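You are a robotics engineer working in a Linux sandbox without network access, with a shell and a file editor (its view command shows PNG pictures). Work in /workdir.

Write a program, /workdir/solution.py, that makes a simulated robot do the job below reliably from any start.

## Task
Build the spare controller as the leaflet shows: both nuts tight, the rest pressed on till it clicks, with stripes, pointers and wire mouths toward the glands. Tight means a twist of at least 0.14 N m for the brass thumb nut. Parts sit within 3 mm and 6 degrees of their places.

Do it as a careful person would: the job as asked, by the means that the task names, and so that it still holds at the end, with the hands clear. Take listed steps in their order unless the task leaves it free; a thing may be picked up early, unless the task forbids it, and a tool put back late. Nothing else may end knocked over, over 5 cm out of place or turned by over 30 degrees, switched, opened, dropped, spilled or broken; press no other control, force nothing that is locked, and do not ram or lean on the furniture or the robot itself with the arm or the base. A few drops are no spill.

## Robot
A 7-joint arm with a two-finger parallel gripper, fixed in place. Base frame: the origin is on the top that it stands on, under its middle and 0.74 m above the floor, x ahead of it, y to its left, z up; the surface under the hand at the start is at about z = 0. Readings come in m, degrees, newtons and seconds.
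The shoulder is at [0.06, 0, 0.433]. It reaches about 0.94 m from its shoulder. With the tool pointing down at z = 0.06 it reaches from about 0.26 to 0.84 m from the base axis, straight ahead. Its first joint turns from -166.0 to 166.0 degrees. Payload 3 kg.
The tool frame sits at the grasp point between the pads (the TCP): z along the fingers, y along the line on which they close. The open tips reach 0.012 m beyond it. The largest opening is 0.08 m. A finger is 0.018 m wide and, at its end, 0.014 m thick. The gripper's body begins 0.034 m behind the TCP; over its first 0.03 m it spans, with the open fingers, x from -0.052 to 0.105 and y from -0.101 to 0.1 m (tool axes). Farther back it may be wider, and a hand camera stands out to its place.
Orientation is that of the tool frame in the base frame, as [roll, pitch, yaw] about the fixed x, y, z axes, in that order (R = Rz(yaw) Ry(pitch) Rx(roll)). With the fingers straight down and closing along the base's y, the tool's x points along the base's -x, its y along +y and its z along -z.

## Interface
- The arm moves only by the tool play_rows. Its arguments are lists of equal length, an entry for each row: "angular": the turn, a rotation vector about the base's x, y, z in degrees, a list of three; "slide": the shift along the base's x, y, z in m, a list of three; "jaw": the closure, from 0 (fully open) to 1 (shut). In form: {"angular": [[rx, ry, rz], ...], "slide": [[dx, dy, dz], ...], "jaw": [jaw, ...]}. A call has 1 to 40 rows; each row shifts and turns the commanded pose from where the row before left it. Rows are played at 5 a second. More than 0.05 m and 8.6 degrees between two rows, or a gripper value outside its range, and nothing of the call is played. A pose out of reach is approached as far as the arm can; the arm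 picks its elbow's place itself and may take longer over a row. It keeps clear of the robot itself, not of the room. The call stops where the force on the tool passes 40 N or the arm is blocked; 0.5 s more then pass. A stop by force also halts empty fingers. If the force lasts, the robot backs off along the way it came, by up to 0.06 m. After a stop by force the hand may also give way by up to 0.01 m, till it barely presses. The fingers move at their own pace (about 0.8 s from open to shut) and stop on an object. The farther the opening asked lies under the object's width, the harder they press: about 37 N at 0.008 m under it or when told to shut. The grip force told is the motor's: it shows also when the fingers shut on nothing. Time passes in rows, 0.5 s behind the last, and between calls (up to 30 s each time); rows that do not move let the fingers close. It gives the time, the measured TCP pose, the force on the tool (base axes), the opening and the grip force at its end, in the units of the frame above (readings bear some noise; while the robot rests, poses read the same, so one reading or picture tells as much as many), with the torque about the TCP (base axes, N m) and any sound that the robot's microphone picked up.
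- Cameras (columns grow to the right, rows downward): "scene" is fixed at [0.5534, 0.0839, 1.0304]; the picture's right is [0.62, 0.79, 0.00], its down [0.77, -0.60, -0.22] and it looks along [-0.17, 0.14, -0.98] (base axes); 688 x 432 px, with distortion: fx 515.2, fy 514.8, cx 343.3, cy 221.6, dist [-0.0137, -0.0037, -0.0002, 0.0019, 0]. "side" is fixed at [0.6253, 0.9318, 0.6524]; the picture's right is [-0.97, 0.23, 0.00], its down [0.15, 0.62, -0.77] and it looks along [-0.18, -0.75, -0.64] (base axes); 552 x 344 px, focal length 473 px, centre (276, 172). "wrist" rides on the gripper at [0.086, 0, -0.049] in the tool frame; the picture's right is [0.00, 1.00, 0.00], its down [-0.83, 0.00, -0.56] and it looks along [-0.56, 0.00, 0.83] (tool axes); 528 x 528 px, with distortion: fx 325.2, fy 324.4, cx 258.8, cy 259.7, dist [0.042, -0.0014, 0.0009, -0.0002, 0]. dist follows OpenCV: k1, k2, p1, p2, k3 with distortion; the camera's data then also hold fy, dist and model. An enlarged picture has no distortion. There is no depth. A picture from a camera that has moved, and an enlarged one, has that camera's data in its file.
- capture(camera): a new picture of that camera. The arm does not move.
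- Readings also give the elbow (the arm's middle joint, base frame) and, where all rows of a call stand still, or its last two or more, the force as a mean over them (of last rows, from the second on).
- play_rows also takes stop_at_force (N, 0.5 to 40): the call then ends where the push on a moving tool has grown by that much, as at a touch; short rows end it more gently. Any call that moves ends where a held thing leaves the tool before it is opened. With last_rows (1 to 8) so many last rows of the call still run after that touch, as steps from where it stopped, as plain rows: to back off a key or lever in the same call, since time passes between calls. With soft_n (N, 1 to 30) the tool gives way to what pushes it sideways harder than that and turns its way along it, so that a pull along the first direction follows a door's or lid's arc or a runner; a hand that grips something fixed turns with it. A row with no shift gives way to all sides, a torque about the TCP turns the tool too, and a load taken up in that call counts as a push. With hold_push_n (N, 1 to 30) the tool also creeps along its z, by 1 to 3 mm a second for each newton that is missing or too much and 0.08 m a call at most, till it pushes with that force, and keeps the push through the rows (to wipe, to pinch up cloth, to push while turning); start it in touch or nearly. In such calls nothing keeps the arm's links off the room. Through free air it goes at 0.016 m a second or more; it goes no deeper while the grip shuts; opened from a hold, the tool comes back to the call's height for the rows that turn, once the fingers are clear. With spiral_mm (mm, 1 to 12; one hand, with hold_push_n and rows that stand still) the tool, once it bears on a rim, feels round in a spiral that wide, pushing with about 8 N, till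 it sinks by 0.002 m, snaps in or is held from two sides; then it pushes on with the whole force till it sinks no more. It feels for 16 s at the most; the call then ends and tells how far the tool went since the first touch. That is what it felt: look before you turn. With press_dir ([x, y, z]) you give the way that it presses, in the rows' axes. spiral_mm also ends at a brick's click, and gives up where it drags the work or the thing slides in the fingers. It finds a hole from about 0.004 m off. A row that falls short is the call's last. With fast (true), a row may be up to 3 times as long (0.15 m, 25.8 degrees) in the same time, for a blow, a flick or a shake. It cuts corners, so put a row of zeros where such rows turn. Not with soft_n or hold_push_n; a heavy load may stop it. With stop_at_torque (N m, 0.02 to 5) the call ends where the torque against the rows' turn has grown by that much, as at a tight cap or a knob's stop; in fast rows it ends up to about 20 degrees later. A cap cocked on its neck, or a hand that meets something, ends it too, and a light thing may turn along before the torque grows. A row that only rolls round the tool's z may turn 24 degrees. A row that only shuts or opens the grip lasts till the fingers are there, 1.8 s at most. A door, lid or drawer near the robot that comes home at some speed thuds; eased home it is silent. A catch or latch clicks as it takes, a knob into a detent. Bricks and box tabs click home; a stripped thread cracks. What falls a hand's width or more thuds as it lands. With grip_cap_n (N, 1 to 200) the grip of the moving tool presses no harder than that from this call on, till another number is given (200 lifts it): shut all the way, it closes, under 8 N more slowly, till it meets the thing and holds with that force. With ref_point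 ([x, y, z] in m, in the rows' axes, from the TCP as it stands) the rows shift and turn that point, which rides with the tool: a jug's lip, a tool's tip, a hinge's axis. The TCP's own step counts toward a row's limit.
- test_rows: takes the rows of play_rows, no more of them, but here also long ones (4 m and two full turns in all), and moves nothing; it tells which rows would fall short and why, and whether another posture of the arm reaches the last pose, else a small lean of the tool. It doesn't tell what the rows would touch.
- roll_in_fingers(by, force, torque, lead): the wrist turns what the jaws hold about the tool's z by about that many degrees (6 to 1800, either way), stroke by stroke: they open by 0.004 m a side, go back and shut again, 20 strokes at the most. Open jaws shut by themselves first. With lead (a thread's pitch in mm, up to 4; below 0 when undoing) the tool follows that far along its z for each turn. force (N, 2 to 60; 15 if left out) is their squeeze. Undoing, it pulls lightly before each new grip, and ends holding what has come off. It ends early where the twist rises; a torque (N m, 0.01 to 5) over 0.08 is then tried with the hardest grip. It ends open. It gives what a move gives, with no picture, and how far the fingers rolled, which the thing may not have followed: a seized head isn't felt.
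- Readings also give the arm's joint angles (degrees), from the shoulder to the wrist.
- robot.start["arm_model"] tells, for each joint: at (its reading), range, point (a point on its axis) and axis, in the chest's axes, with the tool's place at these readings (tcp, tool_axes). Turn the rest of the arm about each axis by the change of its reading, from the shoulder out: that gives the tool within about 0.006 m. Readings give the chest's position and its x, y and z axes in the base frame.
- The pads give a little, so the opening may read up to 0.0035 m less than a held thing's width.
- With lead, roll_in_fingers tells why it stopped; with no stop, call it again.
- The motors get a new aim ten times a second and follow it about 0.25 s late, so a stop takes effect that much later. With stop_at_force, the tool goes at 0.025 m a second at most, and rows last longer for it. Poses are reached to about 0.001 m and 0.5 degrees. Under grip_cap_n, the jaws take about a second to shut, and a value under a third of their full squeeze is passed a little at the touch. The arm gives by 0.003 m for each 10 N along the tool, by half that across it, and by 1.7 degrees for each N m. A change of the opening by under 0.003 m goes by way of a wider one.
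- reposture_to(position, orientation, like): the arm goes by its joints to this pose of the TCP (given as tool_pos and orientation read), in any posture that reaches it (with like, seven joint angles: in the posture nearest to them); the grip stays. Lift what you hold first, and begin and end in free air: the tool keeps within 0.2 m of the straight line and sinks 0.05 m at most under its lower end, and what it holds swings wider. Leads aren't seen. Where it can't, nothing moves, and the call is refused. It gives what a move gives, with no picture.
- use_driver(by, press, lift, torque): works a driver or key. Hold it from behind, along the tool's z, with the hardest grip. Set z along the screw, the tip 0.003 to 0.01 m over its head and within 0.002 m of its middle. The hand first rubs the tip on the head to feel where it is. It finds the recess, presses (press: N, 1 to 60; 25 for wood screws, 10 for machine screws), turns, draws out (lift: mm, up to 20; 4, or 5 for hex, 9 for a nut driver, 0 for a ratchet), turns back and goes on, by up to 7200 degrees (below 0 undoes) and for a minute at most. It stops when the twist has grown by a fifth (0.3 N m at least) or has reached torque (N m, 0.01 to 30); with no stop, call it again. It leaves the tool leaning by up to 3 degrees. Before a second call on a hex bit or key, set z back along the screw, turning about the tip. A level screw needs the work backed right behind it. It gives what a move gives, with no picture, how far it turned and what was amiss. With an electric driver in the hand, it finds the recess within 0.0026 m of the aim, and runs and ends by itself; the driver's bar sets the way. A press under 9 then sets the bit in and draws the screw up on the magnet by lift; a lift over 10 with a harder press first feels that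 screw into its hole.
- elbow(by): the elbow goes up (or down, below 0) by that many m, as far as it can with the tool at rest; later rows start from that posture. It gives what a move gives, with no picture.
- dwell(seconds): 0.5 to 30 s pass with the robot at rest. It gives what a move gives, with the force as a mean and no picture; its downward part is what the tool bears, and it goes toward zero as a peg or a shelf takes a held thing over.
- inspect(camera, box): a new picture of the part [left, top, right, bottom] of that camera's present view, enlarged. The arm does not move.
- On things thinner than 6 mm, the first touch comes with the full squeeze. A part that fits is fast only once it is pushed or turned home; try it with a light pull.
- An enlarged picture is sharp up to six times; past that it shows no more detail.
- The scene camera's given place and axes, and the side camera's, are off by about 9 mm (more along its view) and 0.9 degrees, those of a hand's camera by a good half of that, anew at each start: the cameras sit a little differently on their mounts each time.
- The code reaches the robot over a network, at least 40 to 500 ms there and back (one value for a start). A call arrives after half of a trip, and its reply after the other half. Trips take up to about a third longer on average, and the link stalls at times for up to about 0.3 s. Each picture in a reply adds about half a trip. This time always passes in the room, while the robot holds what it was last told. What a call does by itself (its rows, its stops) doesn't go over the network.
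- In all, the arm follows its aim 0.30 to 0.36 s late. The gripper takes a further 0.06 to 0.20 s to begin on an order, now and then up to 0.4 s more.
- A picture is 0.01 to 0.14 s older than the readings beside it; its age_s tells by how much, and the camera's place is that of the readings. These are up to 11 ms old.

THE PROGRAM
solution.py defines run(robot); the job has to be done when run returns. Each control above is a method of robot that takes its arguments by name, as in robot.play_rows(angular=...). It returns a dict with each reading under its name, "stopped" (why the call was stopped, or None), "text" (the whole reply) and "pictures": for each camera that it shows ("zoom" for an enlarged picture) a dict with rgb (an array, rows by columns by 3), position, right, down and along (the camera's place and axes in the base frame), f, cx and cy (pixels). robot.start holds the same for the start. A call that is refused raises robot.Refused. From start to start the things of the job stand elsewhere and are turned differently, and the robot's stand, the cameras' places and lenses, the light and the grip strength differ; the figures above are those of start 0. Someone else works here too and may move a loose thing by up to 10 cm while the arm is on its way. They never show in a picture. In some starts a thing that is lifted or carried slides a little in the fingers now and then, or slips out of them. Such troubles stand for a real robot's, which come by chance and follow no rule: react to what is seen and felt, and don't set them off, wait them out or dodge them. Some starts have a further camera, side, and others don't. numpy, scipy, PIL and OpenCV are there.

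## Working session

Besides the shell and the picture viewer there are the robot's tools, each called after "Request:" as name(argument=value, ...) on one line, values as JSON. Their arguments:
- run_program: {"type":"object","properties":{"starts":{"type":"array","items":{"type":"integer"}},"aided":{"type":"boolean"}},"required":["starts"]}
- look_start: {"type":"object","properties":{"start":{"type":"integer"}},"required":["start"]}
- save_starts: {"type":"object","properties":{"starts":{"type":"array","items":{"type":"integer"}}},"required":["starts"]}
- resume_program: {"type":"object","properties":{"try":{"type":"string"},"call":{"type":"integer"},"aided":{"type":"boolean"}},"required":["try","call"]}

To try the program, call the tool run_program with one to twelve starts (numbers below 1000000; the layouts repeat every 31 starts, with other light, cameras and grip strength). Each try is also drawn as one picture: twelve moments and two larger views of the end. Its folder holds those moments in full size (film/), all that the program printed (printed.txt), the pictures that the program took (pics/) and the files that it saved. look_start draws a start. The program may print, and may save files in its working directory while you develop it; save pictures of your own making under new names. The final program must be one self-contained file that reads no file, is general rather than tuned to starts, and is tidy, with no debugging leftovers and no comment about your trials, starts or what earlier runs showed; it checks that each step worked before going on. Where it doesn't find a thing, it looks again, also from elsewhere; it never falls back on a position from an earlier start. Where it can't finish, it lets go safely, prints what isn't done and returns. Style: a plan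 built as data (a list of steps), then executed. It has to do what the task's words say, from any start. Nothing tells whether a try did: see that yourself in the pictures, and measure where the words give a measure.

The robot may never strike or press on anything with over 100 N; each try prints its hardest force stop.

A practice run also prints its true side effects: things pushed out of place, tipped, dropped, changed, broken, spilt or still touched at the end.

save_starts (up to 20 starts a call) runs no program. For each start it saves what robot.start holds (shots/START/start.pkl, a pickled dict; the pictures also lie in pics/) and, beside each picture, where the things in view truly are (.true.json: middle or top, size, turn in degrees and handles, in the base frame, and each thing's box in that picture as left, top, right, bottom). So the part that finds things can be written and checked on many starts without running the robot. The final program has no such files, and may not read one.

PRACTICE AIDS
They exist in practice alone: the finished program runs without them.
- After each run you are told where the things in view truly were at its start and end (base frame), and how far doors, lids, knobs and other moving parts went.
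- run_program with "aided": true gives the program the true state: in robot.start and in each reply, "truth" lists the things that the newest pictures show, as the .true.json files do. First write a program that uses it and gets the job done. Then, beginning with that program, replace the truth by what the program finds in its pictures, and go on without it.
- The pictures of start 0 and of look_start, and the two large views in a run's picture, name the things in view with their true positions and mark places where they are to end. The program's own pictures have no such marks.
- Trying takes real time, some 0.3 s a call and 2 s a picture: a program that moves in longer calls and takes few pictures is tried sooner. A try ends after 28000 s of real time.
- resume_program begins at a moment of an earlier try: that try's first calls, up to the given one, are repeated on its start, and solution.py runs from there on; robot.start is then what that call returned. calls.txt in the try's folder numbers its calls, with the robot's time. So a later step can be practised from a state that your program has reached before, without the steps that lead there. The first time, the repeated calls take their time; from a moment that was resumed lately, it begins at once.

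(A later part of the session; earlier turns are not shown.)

```bash
cd /workdir; ls; wc -l src/*; cat mk res; cat /tmp/x.py; ls dev; free -m
```

```text
dev
mk
pics
res
runs
shots
solution.py
src
start0
tab.py
   218 src/01_geom.py
   123 src/02_models.py
   178 src/03_view.py
    66 src/04_world.py
    72 src/05_kinematics.py
   149 src/06_arm.py
   347 src/07_colour.py
   339 src/08_scene.py
   273 src/09_grasps.py
   219 src/10_skills.py
   149 src/11_plan.py
  2133 total
#!/bin/sh
cat src/*.py "$@" > solution.py
#!/usr/bin/env python3
# res RUN [title-prefix [steps]] : list states or build solution.py to resume at one
import sys,glob,pickle,subprocess,base64,zlib
d=glob.glob(f'/workdir/runs/{sys.argv[1]}*')[0]; S=pickle.load(open(d+'/states.pkl','rb'))
if len(sys.argv)<3: print({n:s['title'] for n,s in S.items()}); sys.exit()
n=[n for n,s in S.items() if s['title'].startswith(sys.argv[2])][0]
open('/tmp/res.py','w').write(f"import base64,zlib\nRESUME=pickle.loads(zlib.decompress(base64.b64decode({base64.b64encode(zlib.compress(pickle.dumps(S[n])))!r})))\n"+(f"ONLY=[{sys.argv[3]}]\n" if len(sys.argv)>3 else ''))
subprocess.run(['./mk','dev/hook.py','/tmp/res.py']+sys.argv[4:],cwd='/workdir'); print('resume',d.split('/')[-1],'call',n)
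Job.ATTEMPTS=5; LIMIT=2300
M0.npy
M0t.npy
a1.py
a2.py
a3.py
b1.py
b2.py
ba.py
c1.py
c2.py
c3.py
d.py
e.py
f1.py
fake.py
g1.py
g2.py
h1.py
h2.py
h3.py
hook.py
k1.py
m1.py
m2.py
m3.py
m4.py
mont.py
mount0.npy
o1.py
p1.py
pic.py
pl.py
pl2.py
q1.py
q2.py
s1.py
s2.py
show
sq
st
st.py
t1.py
tools.py
v1.py
v10.py
v11.py
v12.py
v2.py
v3.py
v4.py
v5.py
v6.py
v7.py
v8.py
v9.py
w1.py
w2.py
w3.py
w4.py
w5.py
w6.py
x0.py
x1.py
z.py
               total        used        free      shared  buff/cache   available
Mem:            3987         357        3381          13         477        3629
Swap:              0           0           0
```

```bash
cd /workdir; cat src/01*.py src/02*.py
```

```text
import contextlib
import functools
import itertools
import re
from types import SimpleNamespace

import cv2
import numpy as np
from scipy.optimize import least_squares
from scipy.spatial.transform import Rotation

# ---------------------------------------------------------------- geometry
# Lengths are in mm and angles in degrees. A pose is a 4 x 4 matrix.

X, Y, Z = np.eye(3)


def unit(v):
    return v / np.maximum(np.linalg.norm(v, axis=-1, keepdims=True), 1e-12)


def shift(*xyz):
    pose = np.eye(4)
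    pose[:3, 3] = np.hstack(xyz)
    return pose


def turn(rotvec):
    pose = np.eye(4)
    pose[:3, :3] = cv2.Rodrigues(np.radians(np.asarray(rotvec, float)))[0]
    return pose


def inverse(pose):
    return np.linalg.inv(pose)


def apply(pose, points):
    return np.asarray(points) @ pose[:3, :3].T + pose[:3, 3]


def nudged(pose, twist):
    """The pose shifted by twist[:3] and turned about its own origin by twist[3:]."""
    moved = turn(twist[3:]) @ pose
    moved[:3, 3] = pose[:3, 3] + twist[:3]
    return moved


def twist_between(a, b):
    """The twist with which nudged() takes pose a to pose b."""
    rotvec = Rotation.from_matrix(b[:3, :3] @ a[:3, :3].T).as_rotvec(degrees=True)
    return np.r_[b[:3, 3] - a[:3, 3], rotvec]


def gap(a, b):
    """The distance and the angle between two poses."""
    twist = twist_between(a, b)
    return np.linalg.norm(twist[:3]), np.linalg.norm(twist[3:])


def angle(u, v):
    return np.degrees(np.arccos(np.clip(unit(u) @ unit(v), -1, 1)))


def heading(v):
    return np.degrees(np.arctan2(v[1], v[0]))


def flat(x, y, yaw, z=0.0):
    return shift(x, y, z) @ turn(Z * yaw)


class Solid:
    """A convex prism: an anticlockwise outline drawn from z0 to z1, then placed."""

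    def __init__(self, outline, z0, z1, paint, place=None, taper=1.0, bevel=0.0):
        outline = np.asarray(outline, float)
        count, middle = len(outline), outline.mean(0)
        low = np.c_[outline, np.full(count, z0)]
        high = np.c_[middle + (outline - middle) * taper, np.full(count, z1)]
        self.corners = apply(np.eye(4) if place is None else place, np.r_[low, high])
        self.paint, self.bevel = paint, bevel
        self.shade = {"white": 1, "black": -1}.get(paint, 0) * (z1 - z0 < 0.1)  # of a mark against its face
        ring = [(i, (i + 1) % count) for i in range(count)]
        self.faces = [[i, j, j + count, i + count] for i, j in ring]
        self.faces += [list(range(count))[::-1], list(range(count, 2 * count))]
        a, b, c = (self.corners[[face[k] for face in self.faces]] for k in range(3))
        self.normals = unit(np.cross(b - a, c - b))
        self.offsets = (self.normals * a).sum(1)
        # Each edge: its two corners, then the two faces that meet in it.
        self.edges = np.array([edge for i, j in ring for edge in (
            (i, j, i, count), (i + count, j + count, i, count + 1), (j, j + count, i, j))])


def oblong(x, y, width, depth, radius=0.0):
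    signs = np.array([(1, 1), (-1, 1), (-1, -1), (1, -1)])
    corners = (x, y) + signs * (width / 2 - radius, depth / 2 - radius)
    if not radius:
        return corners
    arcs = np.radians(90 * np.arange(4)[:, None] + np.linspace(0, 90, 5))
    return (corners[:, None] + radius * np.stack([np.cos(arcs), np.sin(arcs)], -1)).reshape(-1, 2)


def circle(x, y, diameter, sides=24):
    around = np.radians(np.arange(sides) * 360 / sides)
    return (x, y) + diameter / 2 * np.c_[np.cos(around), np.sin(around)]


def ring(middle, diameter, count=12):
    return middle + np.c_[circle(0, 0, diameter, count), np.zeros(count)]


def block(x, y, width, depth, z0, z1, paint, **more):
    return Solid(oblong(x, y, width, depth), z0, z1, paint, **more)


def post(x, y, diameter, z0, z1, paint, sides=24, **more):
    return Solid(circle(x, y, diameter, sides), z0, z1, paint, **more)


def mark(outline, z, paint, place=None):
    """A flat patch on a face."""
    return Solid(outline, z - 0.01, z + 0.03, paint, place)


class Shape:
    """A thing made of solids, with sample points on its edges and faces, that far apart."""

    def __init__(self, solids, spacing=1.0):
        self.solids, self.spacing = solids, spacing
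        self.corners = np.concatenate([s.corners for s in solids])
        self.low, self.high = self.corners.min(0), self.corners.max(0)
        self.middle = (self.low + self.high) / 2
        self.radius = np.linalg.norm(self.corners - self.middle, axis=1).max()
        self.middles = np.array([s.corners.mean(0) for s in solids])
        self.radii = np.array([np.linalg.norm(s.corners - s.corners.mean(0), axis=1).max() for s in solids])

    def distance(self, points, most=1e3, paint=None):
        """A lower bound of each point's distance (in the shape's frame), told up to most."""
        distances = np.full(len(points), float(most))
        close = np.flatnonzero(np.abs(points - self.middle).max(1, initial=0) < self.radius + most)
        points = points[close]
        for solid in self.solids:
            if paint in (None, solid.paint):
                boxed = (points > solid.corners.min(0) - most) & (points < solid.corners.max(0) + most)
                near = np.flatnonzero(boxed.all(1))
                outside = (points[near] @ solid.normals.T - solid.offsets).max(1)
                distances[close[near]] = np.minimum(distances[close[near]], outside)
        return distances

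    def hides(self, points, eye):
        """Which of the points (in the shape's frame) it hides from the eye."""
        hidden, rays = np.zeros(len(points), bool), eye - points
        lengths, offs = np.linalg.norm(rays, axis=1), eye - self.middles
        passes = (offs ** 2).sum(1, keepdims=True) - (offs @ rays.T / lengths) ** 2 < self.radii[:, None] ** 2
        for solid, passing in zip(self.solids, passes):
            near = np.flatnonzero(passing & ~hidden)
            if len(near):
                room, rate = solid.offsets[:, None] - solid.normals @ points[near].T, solid.normals @ rays[near].T
                reached = room / np.where(np.abs(rate) < 1e-9, 1e-9, rate)
                enter = np.where(rate <= -1e-9, reached, 0).max(0)
                leave = np.where(rate > -1e-9, reached, 1).min(0)
                hidden[near] = (leave - enter) * lengths[near] > 0.02
        return hidden

    def edges(self):
        """Samples along the edges, less those where two solids of one paint lie flush."""
        ends = np.concatenate([s.corners[s.edges[:, :2]] for s in self.solids])
        sides = np.concatenate([s.normals[s.edges[:, 2:]] for s in self.solids])
        owners = [s for s in self.solids for _ in s.edges]
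        lengths = np.linalg.norm(ends[:, 1] - ends[:, 0], axis=1)
        sharp = (sides[:, 0] * sides[:, 1]).sum(1) < 0.8
        counts = np.diff(np.round(np.r_[0, np.cumsum(lengths * (lengths > 0.1))] / self.spacing)).astype(int)
        edge = np.repeat(np.arange(len(counts)), counts)
        part_way = np.concatenate([(np.arange(n) + 1) / (n + 1) for n in counts])
        points = ends[edge, 0] + (ends[edge, 1] - ends[edge, 0]) * part_way[:, None]
        paints = np.array([s.paint for s in owners])[edge]
        keep = np.ones(len(edge), bool)
        for paint in set(paints):
            own = np.flatnonzero((paints == paint) & sharp[edge])
            a, b = 0.3 * sides[edge[own]].transpose(1, 0, 2)
            before, behind, beyond = (self.distance(points[own] + by, 1, paint) < 0 for by in (a - b, b - a, a + b))
            keep[own] = ~((before != behind) & ~beyond)
        edge = edge[keep]
        return SimpleNamespace(points=points[keep], tangents=unit(ends[edge, 1] - ends[edge, 0]), sides=sides[edge],
                               sharp=sharp[edge], bevels=np.array([s.bevel for s in owners])[edge],
                               shades=np.array([s.shade for s in owners])[edge])

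    def edges_seen(self, eye):
        """The visible edge samples: their places, tangents, ways outward across the view and shades."""
        edges = self.edges
        sight = unit(eye - edges.points)
        facing = np.einsum("nkj,nj->nk", edges.sides, sight) > 0
        outline = facing[:, 0] != facing[:, 1]
        across = np.cross(edges.tangents, sight)
        seen = (outline | facing.all(1) & edges.sharp) & (np.linalg.norm(across, axis=1) > 0.25)
        points, outward, across = edges.points[seen], edges.sides[seen].sum(1), unit(across[seen])
        sideways = np.where(edges.shades[seen, None], edges.sides[seen, 0], outward)
        across *= np.where((across * sideways).sum(1) < 0, -1, 1)[:, None]
        clear = ~self.hides(points + 0.12 * unit(outward), eye)
        rounding = np.where(outline[seen, None], across, unit(outward)) - outward
        points = points + (edges.bevels * edges.sharp)[seen, None] * rounding
        return points[clear], edges.tangents[seen][clear], across[clear], edges.shades[seen][clear]

    @functools.cache
    def skin(self, spacing):
        """Samples spread evenly over the open faces, with their normals and paints."""
        fans = [(s.corners[[face[0], b, c]], normal, s.paint) for s in self.solids
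                for face, normal in zip(s.faces, s.normals) for b, c in zip(face[1:], face[2:])]
        corners, normals, paints = map(np.array, zip(*fans))
        areas = np.linalg.norm(np.cross(corners[:, 1] - corners[:, 0], corners[:, 2] - corners[:, 0]), axis=1) / 2
        fan = np.searchsorted(np.cumsum(areas), np.arange(0.5 * spacing ** 2, areas.sum(), spacing ** 2))
        shares = np.arange(1, len(fan) + 1)[:, None] * (0.7548777, 0.5698403) % 1
        shares = np.where(shares.sum(1, keepdims=True) > 1, 1 - shares, shares)
        points = corners[fan, 0] + np.einsum("nk,nkj->nj", shares, corners[fan, 1:] - corners[fan, :1])
        free = self.distance(points + 0.015 * normals[fan], 1) > 0
        return SimpleNamespace(points=points[free], normals=normals[fan][free], paints=paints[fan][free])


# ---------------------------------------------------------------- the things of the job
# Case and board share a frame: x along the long side, the glands toward -y.
# A part's origin is where it bears on its seat, with z up and its marked side toward -y.

FRONT = turn(X * 90)  # stands an outline up, facing -y
PIN = 7.4  # the length of pins, blades and plug feet
FLOOR, RIM, WALL = 8.0, 25.5, 65.0  # the case's inner level, its height, and half its depth
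POST = 16.0  # the board's level in the case
STUDS = ((-72, 36), (72, -14))
SOCKET = 10.0  # the sockets' level on the board
WAY = 7.62  # the plugs' pitch


def pair(x, y, apart, width, depth, z, paint):
    return [mark(oblong(x + side * apart, y, width, depth), z, paint) for side in (-1, 1)]


def pins(apart, width, depth, paint):
    return [block(side * apart, 0, width, depth, -PIN, 0, paint) for side in (-1, 1)]


def case_solids():
    outer, inner = oblong(0, 0, 191.7, 129.8, 9.2), oblong(0, 0, 185.2, 123.2, 6.7)
    solids = [Solid([outer[k - 1], outer[k], inner[k], inner[k - 1]], 3, RIM, "pale") for k in range(len(outer))]
    solids.append(Solid(inner, 3, FLOOR, "pale"))
    for x, y in STUDS + ((-72, -42), (72, -42), (72, 42), (0, 36), (0, -36), (40, 0), (-40, 0)):
        solids.append(post(x, y, 11, FLOOR, POST - 0.2, "pale", 16, taper=0.8))
    solids += [post(x, y, 5, POST - 1, 30.5, "steel", 12) for x, y in STUDS]
    for side in (-1, 1):
        solids += [block(105 * side, 0, 22, 43.4, 0, 4.3, "pale"), post(107.4 * side, 0, 8.7, 4, 9, "steel", 12)]
    return solids + [post(x, 13.7, 19, WALL - 1, WALL + 18.5, "black", 12, place=FRONT) for x in (-50, -12, 32)]


def board_solids():
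    solids = [block(0, 0, 166, 104, 0, 2, "blue")]
    for x, y in STUDS:
        solids += [mark(circle(x, y, 13.5), 2, "steel"), mark(circle(x, y, 6.6), 2.02, "any")]
    for x in (-36, -4):
        solids += [block(x, 32.7, 22, 17.6, 2, SOCKET, "black"), mark(oblong(x, 25.3, 8.1, 2.7), SOCKET, "white")]
        solids += pair(x, 33, 5, 4.9, 4.9, SOCKET, "black")
    solids += [block(-52, -2.2, 25, 18.5, 2, SOCKET, "black")] + pair(-52, -2, 6, 8.7, 4.1, SOCKET, "black")
    solids += [block(38, -0.1, 30.6, 11.2, 2, SOCKET, "black")] + pair(38, 0, 8, 10.8, 4.2, SOCKET, "black")
    for x, ways in ((-50, 2), (-12, 3), (32, 4)):
        solids.append(block(x, -36, ways * WAY + 3.2, 13, 2, SOCKET, "green"))
        solids.append(mark(oblong(x, -36, ways * WAY - 0.6, 9.2), SOCKET, "any"))
    for x in (34, 66):
        solids += [block(x, 34, 12, 12, 2, 9.7, "blue"), post(x, 34, 5, 9.7, 20, "steel", 12)]
    return solids + [block(5 * fin, 1, 2, 18, 2, 26, "steel") for fin in range(-3, 4)]


def short_holder_solids():
    solids = [block(0, 0, 156, 48, 0, 5, "grey", bevel=1)]
    for x in (-55, 0):
        solids += [block(x, 0, 27, 22, 5, 14, "grey")] + pair(x, 0, 5, 4.2, 4.2, 14, "any")
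    return solids + [block(55, 0, 30, 23, 5, 14, "grey")] + pair(55, 0, 6, 8.2, 3.5, 14, "any")


def long_holder_solids():
    solids = [block(0, 0, 204, 48, 0, 5, "grey", bevel=1), block(-78, 0, 35, 16, 5, 14, "grey")]
    for x, ways in ((-25.75, 2), (22.5, 3), (78.5, 4)):
        solids += [block(x, 0, ways * WAY + 7.1, 17, 5, 14, "grey"), mark(oblong(x, 0, ways * WAY + 0.9, 10), 14, "any")]
    return solids + pair(-78, 0, 8, 10, 3.4, 14, "any")


def capacitor_solids():
    around = np.radians(np.linspace(-116, -64, 4))
    arc = np.c_[np.cos(around), np.sin(around)]
    stripe = Solid(np.r_[11.2 * arc, 9.2 * arc[[-1, 0]]], 0.9, 34.1, "white", bevel=0.3)
    body = post(0, 0, 21.8, 0, 34, "black", bevel=1, place=turn(Z * 7.5))
    return [body, stripe, mark(circle(0, 0, 17.2), 34, "steel")] + pins(5, 2, 2, "steel")


def plug_solids(ways):
    solids = [block(0, 0, ways * WAY + 0.7, 14, 0, 17, "green", bevel=0.6),
              block(0, 0, ways * WAY - 1.2, 8, -PIN, 0, "green")]
    for x in (np.arange(ways) - (ways - 1) / 2) * WAY:
        solids += [mark(circle(x, 0.7, 5.4, 16), 17, "steel"), mark(oblong(x, 7.3, 5.1, 5.1), 7, "black", FRONT)]
    return solids


class Kind:
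    """A sort of thing: its shape and chief paint, and for a part the size of its body.

    alike is the least turn about z after which it looks the same, bulk what the hand keeps clear of,
    handle the middle and size of what the pads bear on, and entry how far it goes into or onto its seat."""

    def __init__(self, name, solids, paint, size=None, alike=360, is_round=False, spacing=0.8, bulk=None,
                 handle=None, entry=PIN):
        self.name, self.paint, self.size, self.alike, self.is_round = name, paint, size, alike, is_round
        self.shape, self.bulk, self.entry = Shape(solids, spacing), bulk or solids, entry
        self.centre = Z * size[2] / 2 if size else self.shape.middle
        self.handle = np.array(handle or (self.centre, size or 3 * [0]), float)
        self.pins = self.shape.corners[self.shape.corners[:, 2] < -1]


CASE = Kind("case", case_solids(), "pale", spacing=2.0)
CASE_BLOCK = Shape([Solid(oblong(0, 0, 191.7, 129.8, 9.2), 3, RIM, "not wood"), block(0, 0, 232, 43.4, 0, 4.3, "not wood")]
                   + [post(x, 13.7, 19, WALL - 1, WALL + 17, "not wood", 8, place=FRONT) for x in (-50, -12, 32)])
BOARD = Kind("circuit board", board_solids(), "blue", spacing=1.5, handle=((0, 1, 14), (32, 18, 24)), entry=14.5)
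SHORT_HOLDER = Kind("short holder", short_holder_solids(), "grey", spacing=1.5)
LONG_HOLDER = Kind("long holder", long_holder_solids(), "grey", spacing=1.5)
LEAFLET = Kind("leaflet", [block(0, 151, 422, 302, -1, 0, "not wood", place=turn(X * 61))], "not wood", spacing=5.0,
               bulk=[block(0, 100 + 0.277 * z, 426, 200 - 0.554 * z, 0, z + 7, "any") for z in range(0, 264, 7)]
               + [block(0, 680, 3000, 1000, 0, 1000, "any")])  # with the wall behind it
PLATE = Kind("robot's plate", [block(-26, 42.5, 346, 345, 68, 102, "not wood"), post(0, 0, 270, 0, 68, "not wood", 16)], "not wood")

CAPACITOR = Kind("capacitor", capacitor_solids(), "black", (22, 22, 34), is_round=True)
RELAY = Kind("relay", [block(0, 0, 24, 18, 0, 25, "orange", bevel=0.7)] + pins(6, 6, 1.4, "brass"),
             "orange", (24, 18, 25), alike=180)
FUSE = Kind("fuse", [block(0, 0, 28, 8.2, 0, 18, "yellow", bevel=0.6), block(0, 0, 29.2, 9.2, 18, 21, "yellow", bevel=0.5)]
            + pins(8, 8, 1.4, "steel"), "yellow", (29.2, 9.2, 21), alike=180, handle=((0, 0, 19.5), (29.2, 9.2, 3)))
PLUGS = {ways: Kind(f"{ways}-way plug", plug_solids(ways), "green", (ways * WAY + 0.7, 14, 17)) for ways in (2, 3, 4)}
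KNOB = Kind("knob", [post(0, 0, 16.2, 0, 15.3, "black"), post(0, 0, 14.4, 14, 16.8, "black"),
                     mark(oblong(0, -3.6, 1.5, 7.3), 16.8, "white"), mark(oblong(0, 8.5, 1.5, 15), 8.2, "white", FRONT)],
            "black", (15.6, 15.6, 16.8), is_round=True, spacing=0.6, handle=((0, 0, 7.7), (16.2, 16.2, 15.3)), entry=9.5)
NUT = Kind("thumb nut", [post(0, 0, 11.7, 0, 9, "brass"), post(0, 0, 18.8, 9, 19, "brass", bevel=0.7),
                         mark(circle(0, 0, 5.9), 19, "black")],
           "brass", (19, 19, 19), alike=0, is_round=True, handle=((0, 0, 14), (18.8, 18.8, 10)), entry=12.5)
PARTS = {CAPACITOR: 2, RELAY: 1, FUSE: 1, PLUGS[2]: 1, PLUGS[3]: 1, PLUGS[4]: 1, KNOB: 2, NUT: 2}
FLAT_THINGS = {BOARD: 70, LONG_HOLDER: 40, SHORT_HOLDER: 40}  # with the width of a patch of their paint
HOLDERS = {CAPACITOR: (SHORT_HOLDER, (-55, 0)), RELAY: (SHORT_HOLDER, (55,)), FUSE: (LONG_HOLDER, (-78,))}
```

```bash
cd /workdir; cat src/05*.py src/06*.py
```

```text
# ---------------------------------------------------------------- kinematics

def pose_of(reading):
    pose = shift(1000 * np.asarray(reading["tool_pos"]))
    pose[:3, :3] = Rotation.from_euler("xyz", reading["orientation"], degrees=True).as_matrix()
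    return pose


def pointing_down(camera_side, tilt=0.0):
    """The tool with its camera toward that heading and raised by the tilt."""
    return turn(Z * camera_side) @ turn(X * 180) @ turn(Y * tilt)


class Kinematics:
    """The arm's joints and tool poses, for whole batches at a time."""

    SPARE = 6  # kept from the ends of each joint's range

    def __init__(self, start):
        model, chest = start["arm_model"], 1000 * np.asarray(start["chest position"])
        self.rest = np.asarray(model["at"], float)
        self.low, self.high = np.asarray(model["range"], float).T + [[self.SPARE], [-self.SPARE]]
        self.points = np.c_[1000 * np.asarray(model["point"]) + chest, np.ones(7)]
        self.axes = np.c_[unit(np.asarray(model["axis"], float)), np.zeros(7)]
        self.screws = np.zeros((7, 4, 4))  # how each joint's turn begins to move what lies beyond it
        for screw, point, axis in zip(self.screws, self.points[:, :3], self.axes[:, :3]):
            screw[:3] = np.c_[np.cross(np.eye(3), axis), np.cross(point, axis)]
        self.tool = shift(1000 * np.asarray(model["tcp"]) + chest)
        self.tool[:3, :3] = Rotation.from_matrix(np.transpose(model["tool_axes"])).as_matrix()

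    def forward(self, joints):
        """The tool's poses, and a point on and the way of each joint's axis."""
        by = np.radians(joints - self.rest)[..., None, None]
        chain = np.eye(4) + np.sin(by) * self.screws + (1 - np.cos(by)) * (self.screws @ self.screws)
        for joint in range(1, 7):
            chain[:, joint] = chain[:, joint - 1] @ chain[:, joint]
        lines = chain @ np.stack([self.points, self.axes], 2)
        return chain[:, -1] @ self.tool, lines[..., :3, 0], lines[..., :3, 1]

    def follow(self, goals, joints, rounds=25):
        """Joints for the goals, found from those given, and whether each goal is reached."""
        goals, joints = np.asarray(goals), np.array(joints, float)
        upright = np.array([0, 0, 0.05, 0, 0.015, 0, 0])
        for _ in range(rounds):
            tools, points, axes = self.forward(joints)
            turns = Rotation.from_matrix(goals[:, :3, :3] @ tools[:, :3, :3].transpose(0, 2, 1))
            errors = np.c_[goals[:, :3, 3] - tools[:, :3, 3], 5 * turns.as_rotvec(degrees=True)]
            slopes = np.concatenate([np.radians(np.cross(axes, tools[:, None, :3, 3] - points)), 5 * axes], 2)
            excess = joints - np.clip(joints, self.low, self.high)
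            stiffness = upright ** 2 + 4.0 * (excess != 0) + 1e-3 + 2e-5 * (errors ** 2).sum(1, keepdims=True)
            normal = slopes @ slopes.transpose(0, 2, 1) + stiffness[:, None] * np.eye(7)
            pull = slopes @ errors[..., None] - (upright ** 2 * joints + 4.0 * excess)[..., None]
            step = np.linalg.solve(normal, pull)[..., 0]
            joints += step * np.minimum(1, 25 / np.abs(step).max(1, keepdims=True, initial=1e-9))
            if np.abs(step).max(initial=0) < 0.05:
                break
        return joints, (np.linalg.norm(errors, axis=1) < 1.0) & (np.abs(excess).max(1) < 2)

    def solve(self, goals):
        """A plain posture for each goal, and its strain (infinite if out of reach)."""
        goals = np.asarray(goals)
        bearing = heading(goals[:, :3, 3].T)
        seeds = np.tile([0.0, 35, 0, 115, 0, 30, 0], (len(goals), 1))
        middle = (self.low[6] + self.high[6]) / 2
        seeds[:, 0] = bearing
        seeds[:, 6] = (bearing - heading(goals[:, :3, 0].T) - middle) % 360 - 180 + middle
        joints, reached = self.follow(goals, seeds)
        room = np.minimum(joints - self.low, self.high - joints)
        strain = np.maximum(0, 1 - room / 12).sum(1) + np.abs(joints[:, 2]) / 20 + np.abs(joints[:, 4]) / 90
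        return joints, np.where(reached & (np.abs(joints[:, 2]) < 40), strain, np.inf)


# ---------------------------------------------------------------- moving

class Trouble(Exception):
    """Something went otherwise than planned; place is where to look for the thing concerned."""

    def __init__(self, what, place=None):
        super().__init__(what)
        self.place = place


class Unreachable(Trouble):
    """The hand can't be brought to a pose."""


class Arm:
    """The robot's controls, in mm and poses. Its load is the Hold on what it carries, if anything."""

    TUCKED = np.array([0, -17, 0, 152, 0, 45, 0])  # a posture high over the middle of the table
    TUCKS = np.array([0, 1, 1, 1, 1, 1, 0])
    STILL = np.zeros((1, 6))

    def __init__(self, robot):
        self.robot, self.kinematics, self.load, self.clicked = robot, Kinematics(robot.start), None, False
        self.note(robot.start)
        self.aim, self.jaw, self.lens = self.pose, 0.0, robot.start["pictures"]["wrist"]
        self.mount = inverse(self.pose) @ camera_pose(self.lens)

    def note(self, reply):
        """Take in a reply's readings; tell why the call was stopped, if it was."""
        self.pose, self.joints = pose_of(reply), np.asarray(reply["joint angles"], float)
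        self.opening, self.force = 1000 * reply["gripper_width"], np.asarray(reply["contact_force"], float)
        self.stopped = reply["stopped"] or ("out of reach" if "out of reach" in reply["text"] else "")
        for sound in re.findall("snap|click|pop", " ".join(re.findall("heard.*", reply["text"]))):
            self.clicked = sound != "pop"
        if self.stopped:
            self.aim = self.pose
        if self.load and self.opening < 3:
            kind, self.load = self.load.kind, None
            raise Trouble(f"the {kind.name} has slipped out of the fingers")
        return self.stopped

    def play(self, twists, **options):
        """Play rows; tell whether they ran to their end."""
        twists = np.asarray(twists, float)
        for rows in np.array_split(twists, np.ceil(len(twists) / 40)):
            self.aim = functools.reduce(nudged, rows, self.aim)
            if self.note(self.robot.play_rows(angular=rows[:, 3:].tolist(), slide=(rows[:, :3] / 1000).tolist(),
                                              jaw=[self.jaw] * len(rows), **options)):
                return False
        return True

    def glide(self, *goals, step=47.0, bend=8.3, rest=0, **options):
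        """Move straight through the goals, by that many mm and degrees a row at most, then rest some rows."""
        twists = []
        for start, goal in zip((self.aim, *goals), goals):
            distance, turned = gap(start, goal)
            count = int(np.ceil(max(distance / step, turned / bend, 1)))
            twists += [twist_between(start, goal) / count] * count
        return self.play(np.r_[twists, self.STILL.repeat(rest, 0)], **options)

    def rise(self, by, **options):
        return self.glide(shift(0, 0, by) @ self.aim, **options)

    def settle(self, goal):
        """Make up for what the hand falls beside a goal nearby; later moves keep that allowance."""
        for _ in range(2):
            error = twist_between(self.pose, goal)
            if np.linalg.norm(error[:2]) < 0.8 and abs(error[2]) < 1.5 and np.linalg.norm(error[3:]) < 0.7:
                break
            if not self.glide(nudged(self.aim, 0.6 * error), step=10, bend=3, rest=1):
                raise Trouble("the hand can't get to its place")
        self.aim = nudged(self.pose, twist_between(self.pose, goal) * min(1, 1.5 / (gap(self.pose, goal)[0] + 1e-6)))

    def feel(self, goal, force, step):
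        """Move to a goal or until something is touched; tell how far above the goal the hand ends."""
        self.glide(goal, step=step, bend=2, rest=1, stop_at_force=force)
        return self.pose[2, 3] - goal[2, 3]

    def relax(self):
        """Take the pressure off what the hand bears on."""
        for _ in range(3):
            if np.linalg.norm(self.force) > 3:
                self.glide(shift(self.force / 3.2) @ self.aim, step=3, rest=2)

    def grip(self, opening, force=200):
        self.jaw = float(np.clip(1 - opening / 80, 0, 1))
        self.play(self.STILL, grip_cap_n=force)

    def points(self):
        """Points all over the hand and its load."""
        load = [apply(self.load.pose, self.load.kind.shape.edges.points[::6])] if self.load else []
        return np.concatenate([hand_points(self.opening), *load])

    def in_view(self):
        """The fingers and the load, placed in the tool's frame."""
        fingers = [(FINGER, turn(Z * side) @ shift(0, self.opening / 2, 0)) for side in (0, 180)]
        return fingers + ([(self.load.kind.shape, self.load.pose)] if self.load else [])

    def plain_posture(self):
        """The plain posture for the hand's present pose, or the present one if there is none like it."""
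        (joints,), (strain,) = self.kinematics.solve([self.pose])
        return joints if strain < np.inf and abs(joints[6] - self.joints[6]) < 150 else self.joints

    def sweep(self, corners):
        """The tool's poses, about a row apart, along a path through these postures."""
        legs = [np.linspace(a, b, 2 + int(np.abs(b - a).max() / 0.7))[1:] for a, b in zip(corners, corners[1:])]
        poses = self.kinematics.forward(np.concatenate([[corners[0]], *legs]))[0]
        turns = Rotation.from_matrix(poses[1:, :3, :3] @ poses[:-1, :3, :3].transpose(0, 2, 1)).magnitude()
        rows = np.maximum(np.linalg.norm(np.diff(poses[:, :3, 3], axis=0), axis=1) / 36, np.degrees(turns) / 6.8)
        return poses[np.r_[False, np.diff(np.floor(np.r_[0, np.cumsum(rows)])) > 0]]

    def route(self, goal, terrain):
        """The clearest way to a goal, from the direct one to the one with the arm tucked up at both ends."""
        ends, points, routes = (self.plain_posture(), self.kinematics.solve([goal])[0][0]), self.points(), []
        for shares in sorted(itertools.product((0, 0.08, 0.2, 0.45, 0.7, 1), repeat=2), key=sum):
            over = [end + share * self.TUCKS * (self.TUCKED - end) for end, share in zip(ends, shares)]
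            poses = np.r_[[self.pose], self.sweep([ends[0], *over, ends[1]]), [goal]]
            depths = terrain.sunk(poses, points, 10)
            routes.append((depths[1:].sum() + sum(shares), poses[1:], depths))
            if not depths[1:].any():
                break
        _, poses, depths = min(routes, key=lambda route: route[0])
        if depths.max() > max(depths[0], depths[-1]) + 40:
            raise Unreachable("the hand has no clear way")
        return poses

    def straighten(self, terrain):
        """Go back to the plain posture where the arm has drifted from it and the hand has room to sway."""
        joints = self.plain_posture()
        if np.abs(joints - self.joints).max() > 25 or self.stopped:
            depths = terrain.sunk(np.r_[[self.pose], self.sweep([self.joints, joints])], self.points(), 10)
            if depths.max() < depths[0] + 8:
                angles = Rotation.from_matrix(self.aim[:3, :3]).as_euler("xyz", degrees=True)
                with contextlib.suppress(self.robot.Refused):
                    self.note(self.robot.reposture_to(position=(self.aim[:3, 3] / 1000).tolist(),
                                                      orientation=angles.tolist(), like=joints.tolist()))

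    def travel(self, goal, terrain, slack):
        """Go through free air to a goal, or to within that many mm of it."""
        for _ in range(3):
            self.glide(*self.route(goal, terrain), rest=2)
            if "force" in self.stopped:
                raise Trouble("the hand met something on its way")
            self.straighten(terrain)
            if np.less(gap(self.pose, goal), (slack, slack / 2)).all():
                return
        raise Unreachable("the arm can't get there")
```

```bash
cd /workdir; cat src/03*.py src/04*.py
```

```text
# ---------------------------------------------------------------- pictures and edge fitting

def camera_pose(picture):
    pose = shift(1000 * np.asarray(picture["position"]))
    axes = np.stack([picture[name] for name in ("right", "down", "along")], 1)
    pose[:3, :3] = Rotation.from_matrix(axes).as_matrix()
    return pose


class View:
    """One picture without distortion, taken from that tool pose by a camera on that mount."""

    def __init__(self, picture, tool, mount):
        self.rgb, self.focus = picture["rgb"], float(picture["f"])
        self.centre = np.array([picture["cx"], picture["cy"]], float)
        self.size = np.array(self.rgb.shape[1::-1])
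        self.usable = np.full(self.rgb.shape[:2], 255, np.uint8)
        self.lens = np.array([[self.focus, 0, self.centre[0]], [0, self.focus, self.centre[1]], Z])
        if "dist" in picture:
            real = self.lens.copy()
            real[1, 1] = picture.get("fy", self.focus)
            self.rgb, self.usable = (cv2.undistort(image, real, np.asarray(picture["dist"], float), None, self.lens)
                                     for image in (self.rgb, self.usable))
        self.usable = cv2.erode(self.usable // 255, np.ones((7, 7), np.uint8), borderValue=0)
        self.tool, self.pose = tool, tool @ mount
        self.paint_odds = self.range = None

    @property
    def eye(self):
        return self.pose[:3, 3]

    def project(self, points):
        seen = (points - self.eye) @ self.pose[:3, :3]
        return self.centre + self.focus * seen[..., :2] / np.maximum(seen[..., 2:], 1.0)

    def rays(self, pixels):
        pixels = (np.asarray(pixels, float) - self.centre) / self.focus
        return unit(np.concatenate([pixels, np.ones_like(pixels[..., :1])], -1) @ self.pose[:3, :3].T)

    def on_level(self, pixels, z):
        rays = self.rays(pixels)
        return self.eye + rays * (z - self.eye[2]) / np.minimum(rays[..., 2:], -1e-3)

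    def read(self, image, points):
        """An image's values where the points appear; those beyond it get its border's."""
        columns, rows = np.moveaxis(np.clip(self.project(points) + 0.5, 0, self.size - 1).astype(int), -1, 0)
        return image[rows, columns]

    def shows(self, points):
        return self.read(self.usable, points) > 0

    def covered(self, solids, pose, grown=0):
        """The pixels that these solids cover, and so many more around them."""
        mask = np.zeros_like(self.usable)
        for solid in solids:
            corners = apply(pose, solid.corners)
            if ((corners - self.eye) @ self.pose[:3, 2]).max() > 0:
                outline = np.clip(self.project(corners), -2e4, 2e4).round().astype(np.int32)
                cv2.fillConvexPoly(mask, cv2.convexHull(outline), 1)
        return cv2.dilate(mask, np.ones((2 * round(grown) + 1,) * 2, np.uint8)) > 0

    def scale(self, point):
        """Pixels for each mm at that point."""
        return self.focus / max((point - self.eye) @ self.pose[:3, 2], 1.0)

    def blurred(self, sigma):
        return self.blur_level(max(0, round(2 * np.log2(max(sigma, 0.1) / 0.7))))

    @functools.lru_cache(12)
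    def blur_level(self, level):
        return cv2.GaussianBlur(self.rgb.astype(np.float32), (0, 0), 0.7 * 2 ** (level / 2))


def sample(image, pixels):
    """The image's values at a two-dimensional array of pixel places."""
    return cv2.remap(image, pixels.astype(np.float32), None, cv2.INTER_LINEAR, borderMode=cv2.BORDER_REPLICATE)


CONTRASTS = np.array([[0.58, 2, 0], [0.58, -2, 2], [0.58, 0, -2]])  # a change of hue counts more than a shadow


class EdgeSearch:
    """The colour steps that a view shows beside the edges of a placed shape."""

    def __init__(self, view, shape, pose, reach, others=()):
        self.view = view
        points, tangents, across, shades = shape.edges_seen(apply(inverse(pose), view.eye))
        world = apply(pose, points)
        keep = view.shows(world)
        for other, place in others:
            back = inverse(place)
            keep &= ~other.hides(apply(back, world), apply(back, view.eye))
        self.points, world = points[keep], world[keep]
        self.across = across[keep] @ pose[:3, :3].T
        self.levels, self.strength = np.zeros((2, len(world), 1))
        if not len(world):
            return
        scale = view.scale(world.mean(0))
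        step = max(reach / 12, 0.7 / scale)
        count = int(np.ceil(reach / step)) + 2
        steps = step * np.arange(-count, count + 1)
        line = world[:, None] + self.across[:, None] * steps[:, None]
        along = (tangents[keep] @ pose[:3, :3].T)[:, None] * max(0.3, 1.5 / scale)
        image = view.blurred(0.6 * step * scale)
        colours = sum(sample(image, view.project(line + k * along)) for k in (-1, 0, 1)) / 3
        rise = np.linalg.norm((colours[:, 2:] - colours[:, :-2]) @ CONTRASTS, axis=2)
        contrast = (rise / (colours[:, 1:-1].mean(2) + 40))[:, 1:-1]
        before, here, after = rise[:, :-2], rise[:, 1:-1], rise[:, 2:]
        peak = (here > before) & (here >= after) & view.shows(line[:, 2:-2])
        peak &= (colours[:, 3:-1] - colours[:, 1:-3]).sum(2) * shades[keep, None] <= 0
        fraction = 0.5 * (before - after) / np.minimum(before - 2 * here + after, -1e-6)
        self.strength = peak * contrast ** 2 / (contrast ** 2 + 0.07 ** 2)
        self.strength *= np.sqrt(contrast / (contrast + 0.3))
        self.levels = (world * self.across).sum(1)[:, None] + steps[2:-2] + step * fraction * peak

    def match(self, world, width):
        """For each sample at its present place: the way to the best step, and its weight."""
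        misses = self.levels - (world * self.across).sum(1)[:, None]
        weights = self.strength / (1 + (misses / width) ** 2) ** 2
        best = np.arange(len(world)), weights.argmax(1)
        return misses[best], weights[best]

    def slopes(self, world, origin):
        """How the samples move across their edges under a twist about the origin."""
        return np.c_[self.across, np.radians(np.cross(world - origin, self.across))]


def fit_edges(shape, pose, views, reaches, spread=(5, 5, 5, 20, 20, 20), axes=None, others=()):
    """Refine a pose on the views' edges, within the spread (along the axes) of the guess.

    Each view may be shifted a little against the rest. Returns the pose and each edge sample's support."""
    axes = np.kron(np.eye(2), np.eye(3) if axes is None else axes)
    prior = axes @ np.diag(np.asarray(spread, float) ** -2) @ axes.T
    guess, supports, offsets = pose, [], np.zeros((len(views), 3))
    for reach in reaches:
        searches = [EdgeSearch(view, shape, shift(by) @ pose, reach, others) for view, by in zip(views, offsets)]
        for width in reach * np.array([0.8, 0.6, 0.45, 0.35, 0.3]):
            stiffness = np.repeat([0.03 * len(search.points) / width ** 2 + 10 for search in searches], 3)
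            normal = np.diag(np.r_[np.zeros(6), stiffness])
            normal[:6, :6] = prior
            pull, supports = np.r_[prior @ twist_between(pose, guess), -stiffness * offsets.ravel()], []
            for search, by, own in zip(searches, offsets, np.eye(len(views))):
                world = apply(pose, search.points) + by
                misses, weights = search.match(world, width)
                slopes = np.c_[search.slopes(world, pose[:3, 3]), np.kron(own, search.across)]
                normal += slopes.T * weights @ slopes / width ** 2
                pull += slopes.T @ (weights * misses) / width ** 2
                supports.append(weights)
            step = np.linalg.solve(normal, pull)
            pose, offsets = nudged(pose, step[:6]), offsets + step[6:].reshape(-1, 3)
    return pose, np.concatenate([[0.0], *supports])


def fit_mount(shape, pose, views, mount, nominal, reaches, spread):
    """Refine the hand camera's mount together with the pose of a thing that all views show."""
    prior, guess, support = np.diag(np.r_[spread, [8] * 3, [1] * 3].astype(float) ** -2), pose, 0.0
    for reach in reaches:
        searches = [EdgeSearch(view, shape, pose, reach) for view in views]
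        for width in reach * np.array([0.8, 0.6, 0.45, 0.35, 0.3]):
            normal, supports = prior.copy(), []
            pull = prior @ np.r_[twist_between(pose, guess), twist_between(mount, nominal)]
            for search in searches:
                view = search.view
                world = apply(view.pose @ inverse(view.tool @ mount) @ pose, search.points)
                misses, weights = search.match(world, width)
                slopes = np.c_[search.slopes(world, pose[:3, 3]),
                               -search.slopes(world, view.eye) @ np.kron(np.eye(2), view.tool[:3, :3])]
                normal += slopes.T * weights @ slopes / width ** 2
                pull += slopes.T @ (weights * misses) / width ** 2
                supports.append(weights)
            step = np.linalg.solve(normal, pull)
            pose, mount = nudged(pose, step[:6]), nudged(mount, step[6:])
        support = np.concatenate(supports).mean()
        for view in views:
            view.pose = view.tool @ mount
    return pose, mount, support


# ---------------------------------------------------------------- the hand and the room

TIP = 12.3  # how far the fingers reach beyond the TCP
SIDEWAYS = np.eye(4)[:, [1, 2, 0, 3]]  # draws an outline in y and z along x
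FINGER = Shape([block(0, 7, 18, 14, -6, TIP, "any"),
                Solid([(0, -36), (26, -36), (26, -23), (14, -6), (0, -6)], -10.5, 10.5, "any", SIDEWAYS)], 4)
PALM = Shape([block(0, 0, 48, 202, -50, -34, "any"), block(0, 0, 64, 204, -110, -46, "any"),
              block(-42, 0, 24, 30, -86, -48, "any"), post(0, 0, 110, -240, -110, "any", 8),
              Solid([(60, -72), (98, -47), (115, -70), (80, -100), (30, -100)][::-1], -25, 25, "any", FRONT)], 14)


def hull_points(shape):
    return np.r_[shape.corners, shape.edges.points, shape.skin(1.3 * shape.spacing).points]


FINGER_POINTS, PALM_POINTS = hull_points(FINGER), hull_points(PALM)


def finger_points(opening):
    one = FINGER_POINTS + Y * opening / 2
    return np.r_[one, one * (1, -1, 1)]


def carried(poses, points):
    """The points under each pose of a batch."""
    poses = np.asarray(poses, np.float32)
    return (poses[..., :3, :] @ np.float32(np.c_[points, np.ones(len(points))].T)).swapaxes(-1, -2)


def hand_points(opening):
    return np.r_[PALM_POINTS, finger_points(opening)]


class Terrain:
    """The heights of placed solids over the table, in cells of 1 mm."""

    CORNER, CELLS = (-400, -1100), (2200, 1550)

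    def __init__(self, placed, ground=0):
        self.heights = np.zeros(self.CELLS, np.int16)  # in tenths of a mm
        outlines = [apply(pose, solid.corners) for solids, pose in placed for solid in solids]
        for corners in sorted(outlines, key=lambda corners: corners[:, 2].max()):
            hull = cv2.convexHull(np.round(16 * (corners[:, :2] - self.CORNER)).astype(np.int32))
            cv2.fillConvexPoly(self.heights, hull, 10 * float(corners[:, 2].max()), shift=4)
        np.maximum(self.heights, 10 * np.int16(ground), out=self.heights)

    def under(self, points, margin):
        """The least heights at these places that keep that margin from everything."""
        columns, rows = (np.clip(points[..., k] - (self.CORNER[k] - 0.5), 0, self.CELLS[1 - k] - 1).astype(np.int32) for k in (0, 1))
        if not rows.size:
            return np.zeros(rows.shape)
        top, left = max(0, rows.min() - margin), max(0, columns.min() - margin)
        window = self.heights[top:rows.max() + margin + 1, left:columns.max() + margin + 1]
        form = cv2.getStructuringElement(cv2.MORPH_ELLIPSE if margin < 7 else cv2.MORPH_RECT, (2 * margin + 1,) * 2)
        heights = cv2.dilate(window, form).take((rows - top) * window.shape[1] + columns - left) * np.float32(0.1)
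        return heights + np.where((heights > 0) | (margin >= 7), np.float32(margin), np.float32(0.8))

    def depth(self, points, margin):
        """How deep each set of points comes within that margin of anything; 0 if it stays clear."""
        return np.maximum(0, (self.under(points, margin) - points[..., 2]).max(-1))

    def sunk(self, poses, points, margin):
        """That depth for the same points under each pose of a batch."""
        return np.concatenate([self.depth(carried(some, points), margin) for some in np.array_split(poses, 1 + len(poses) // 200)])
```

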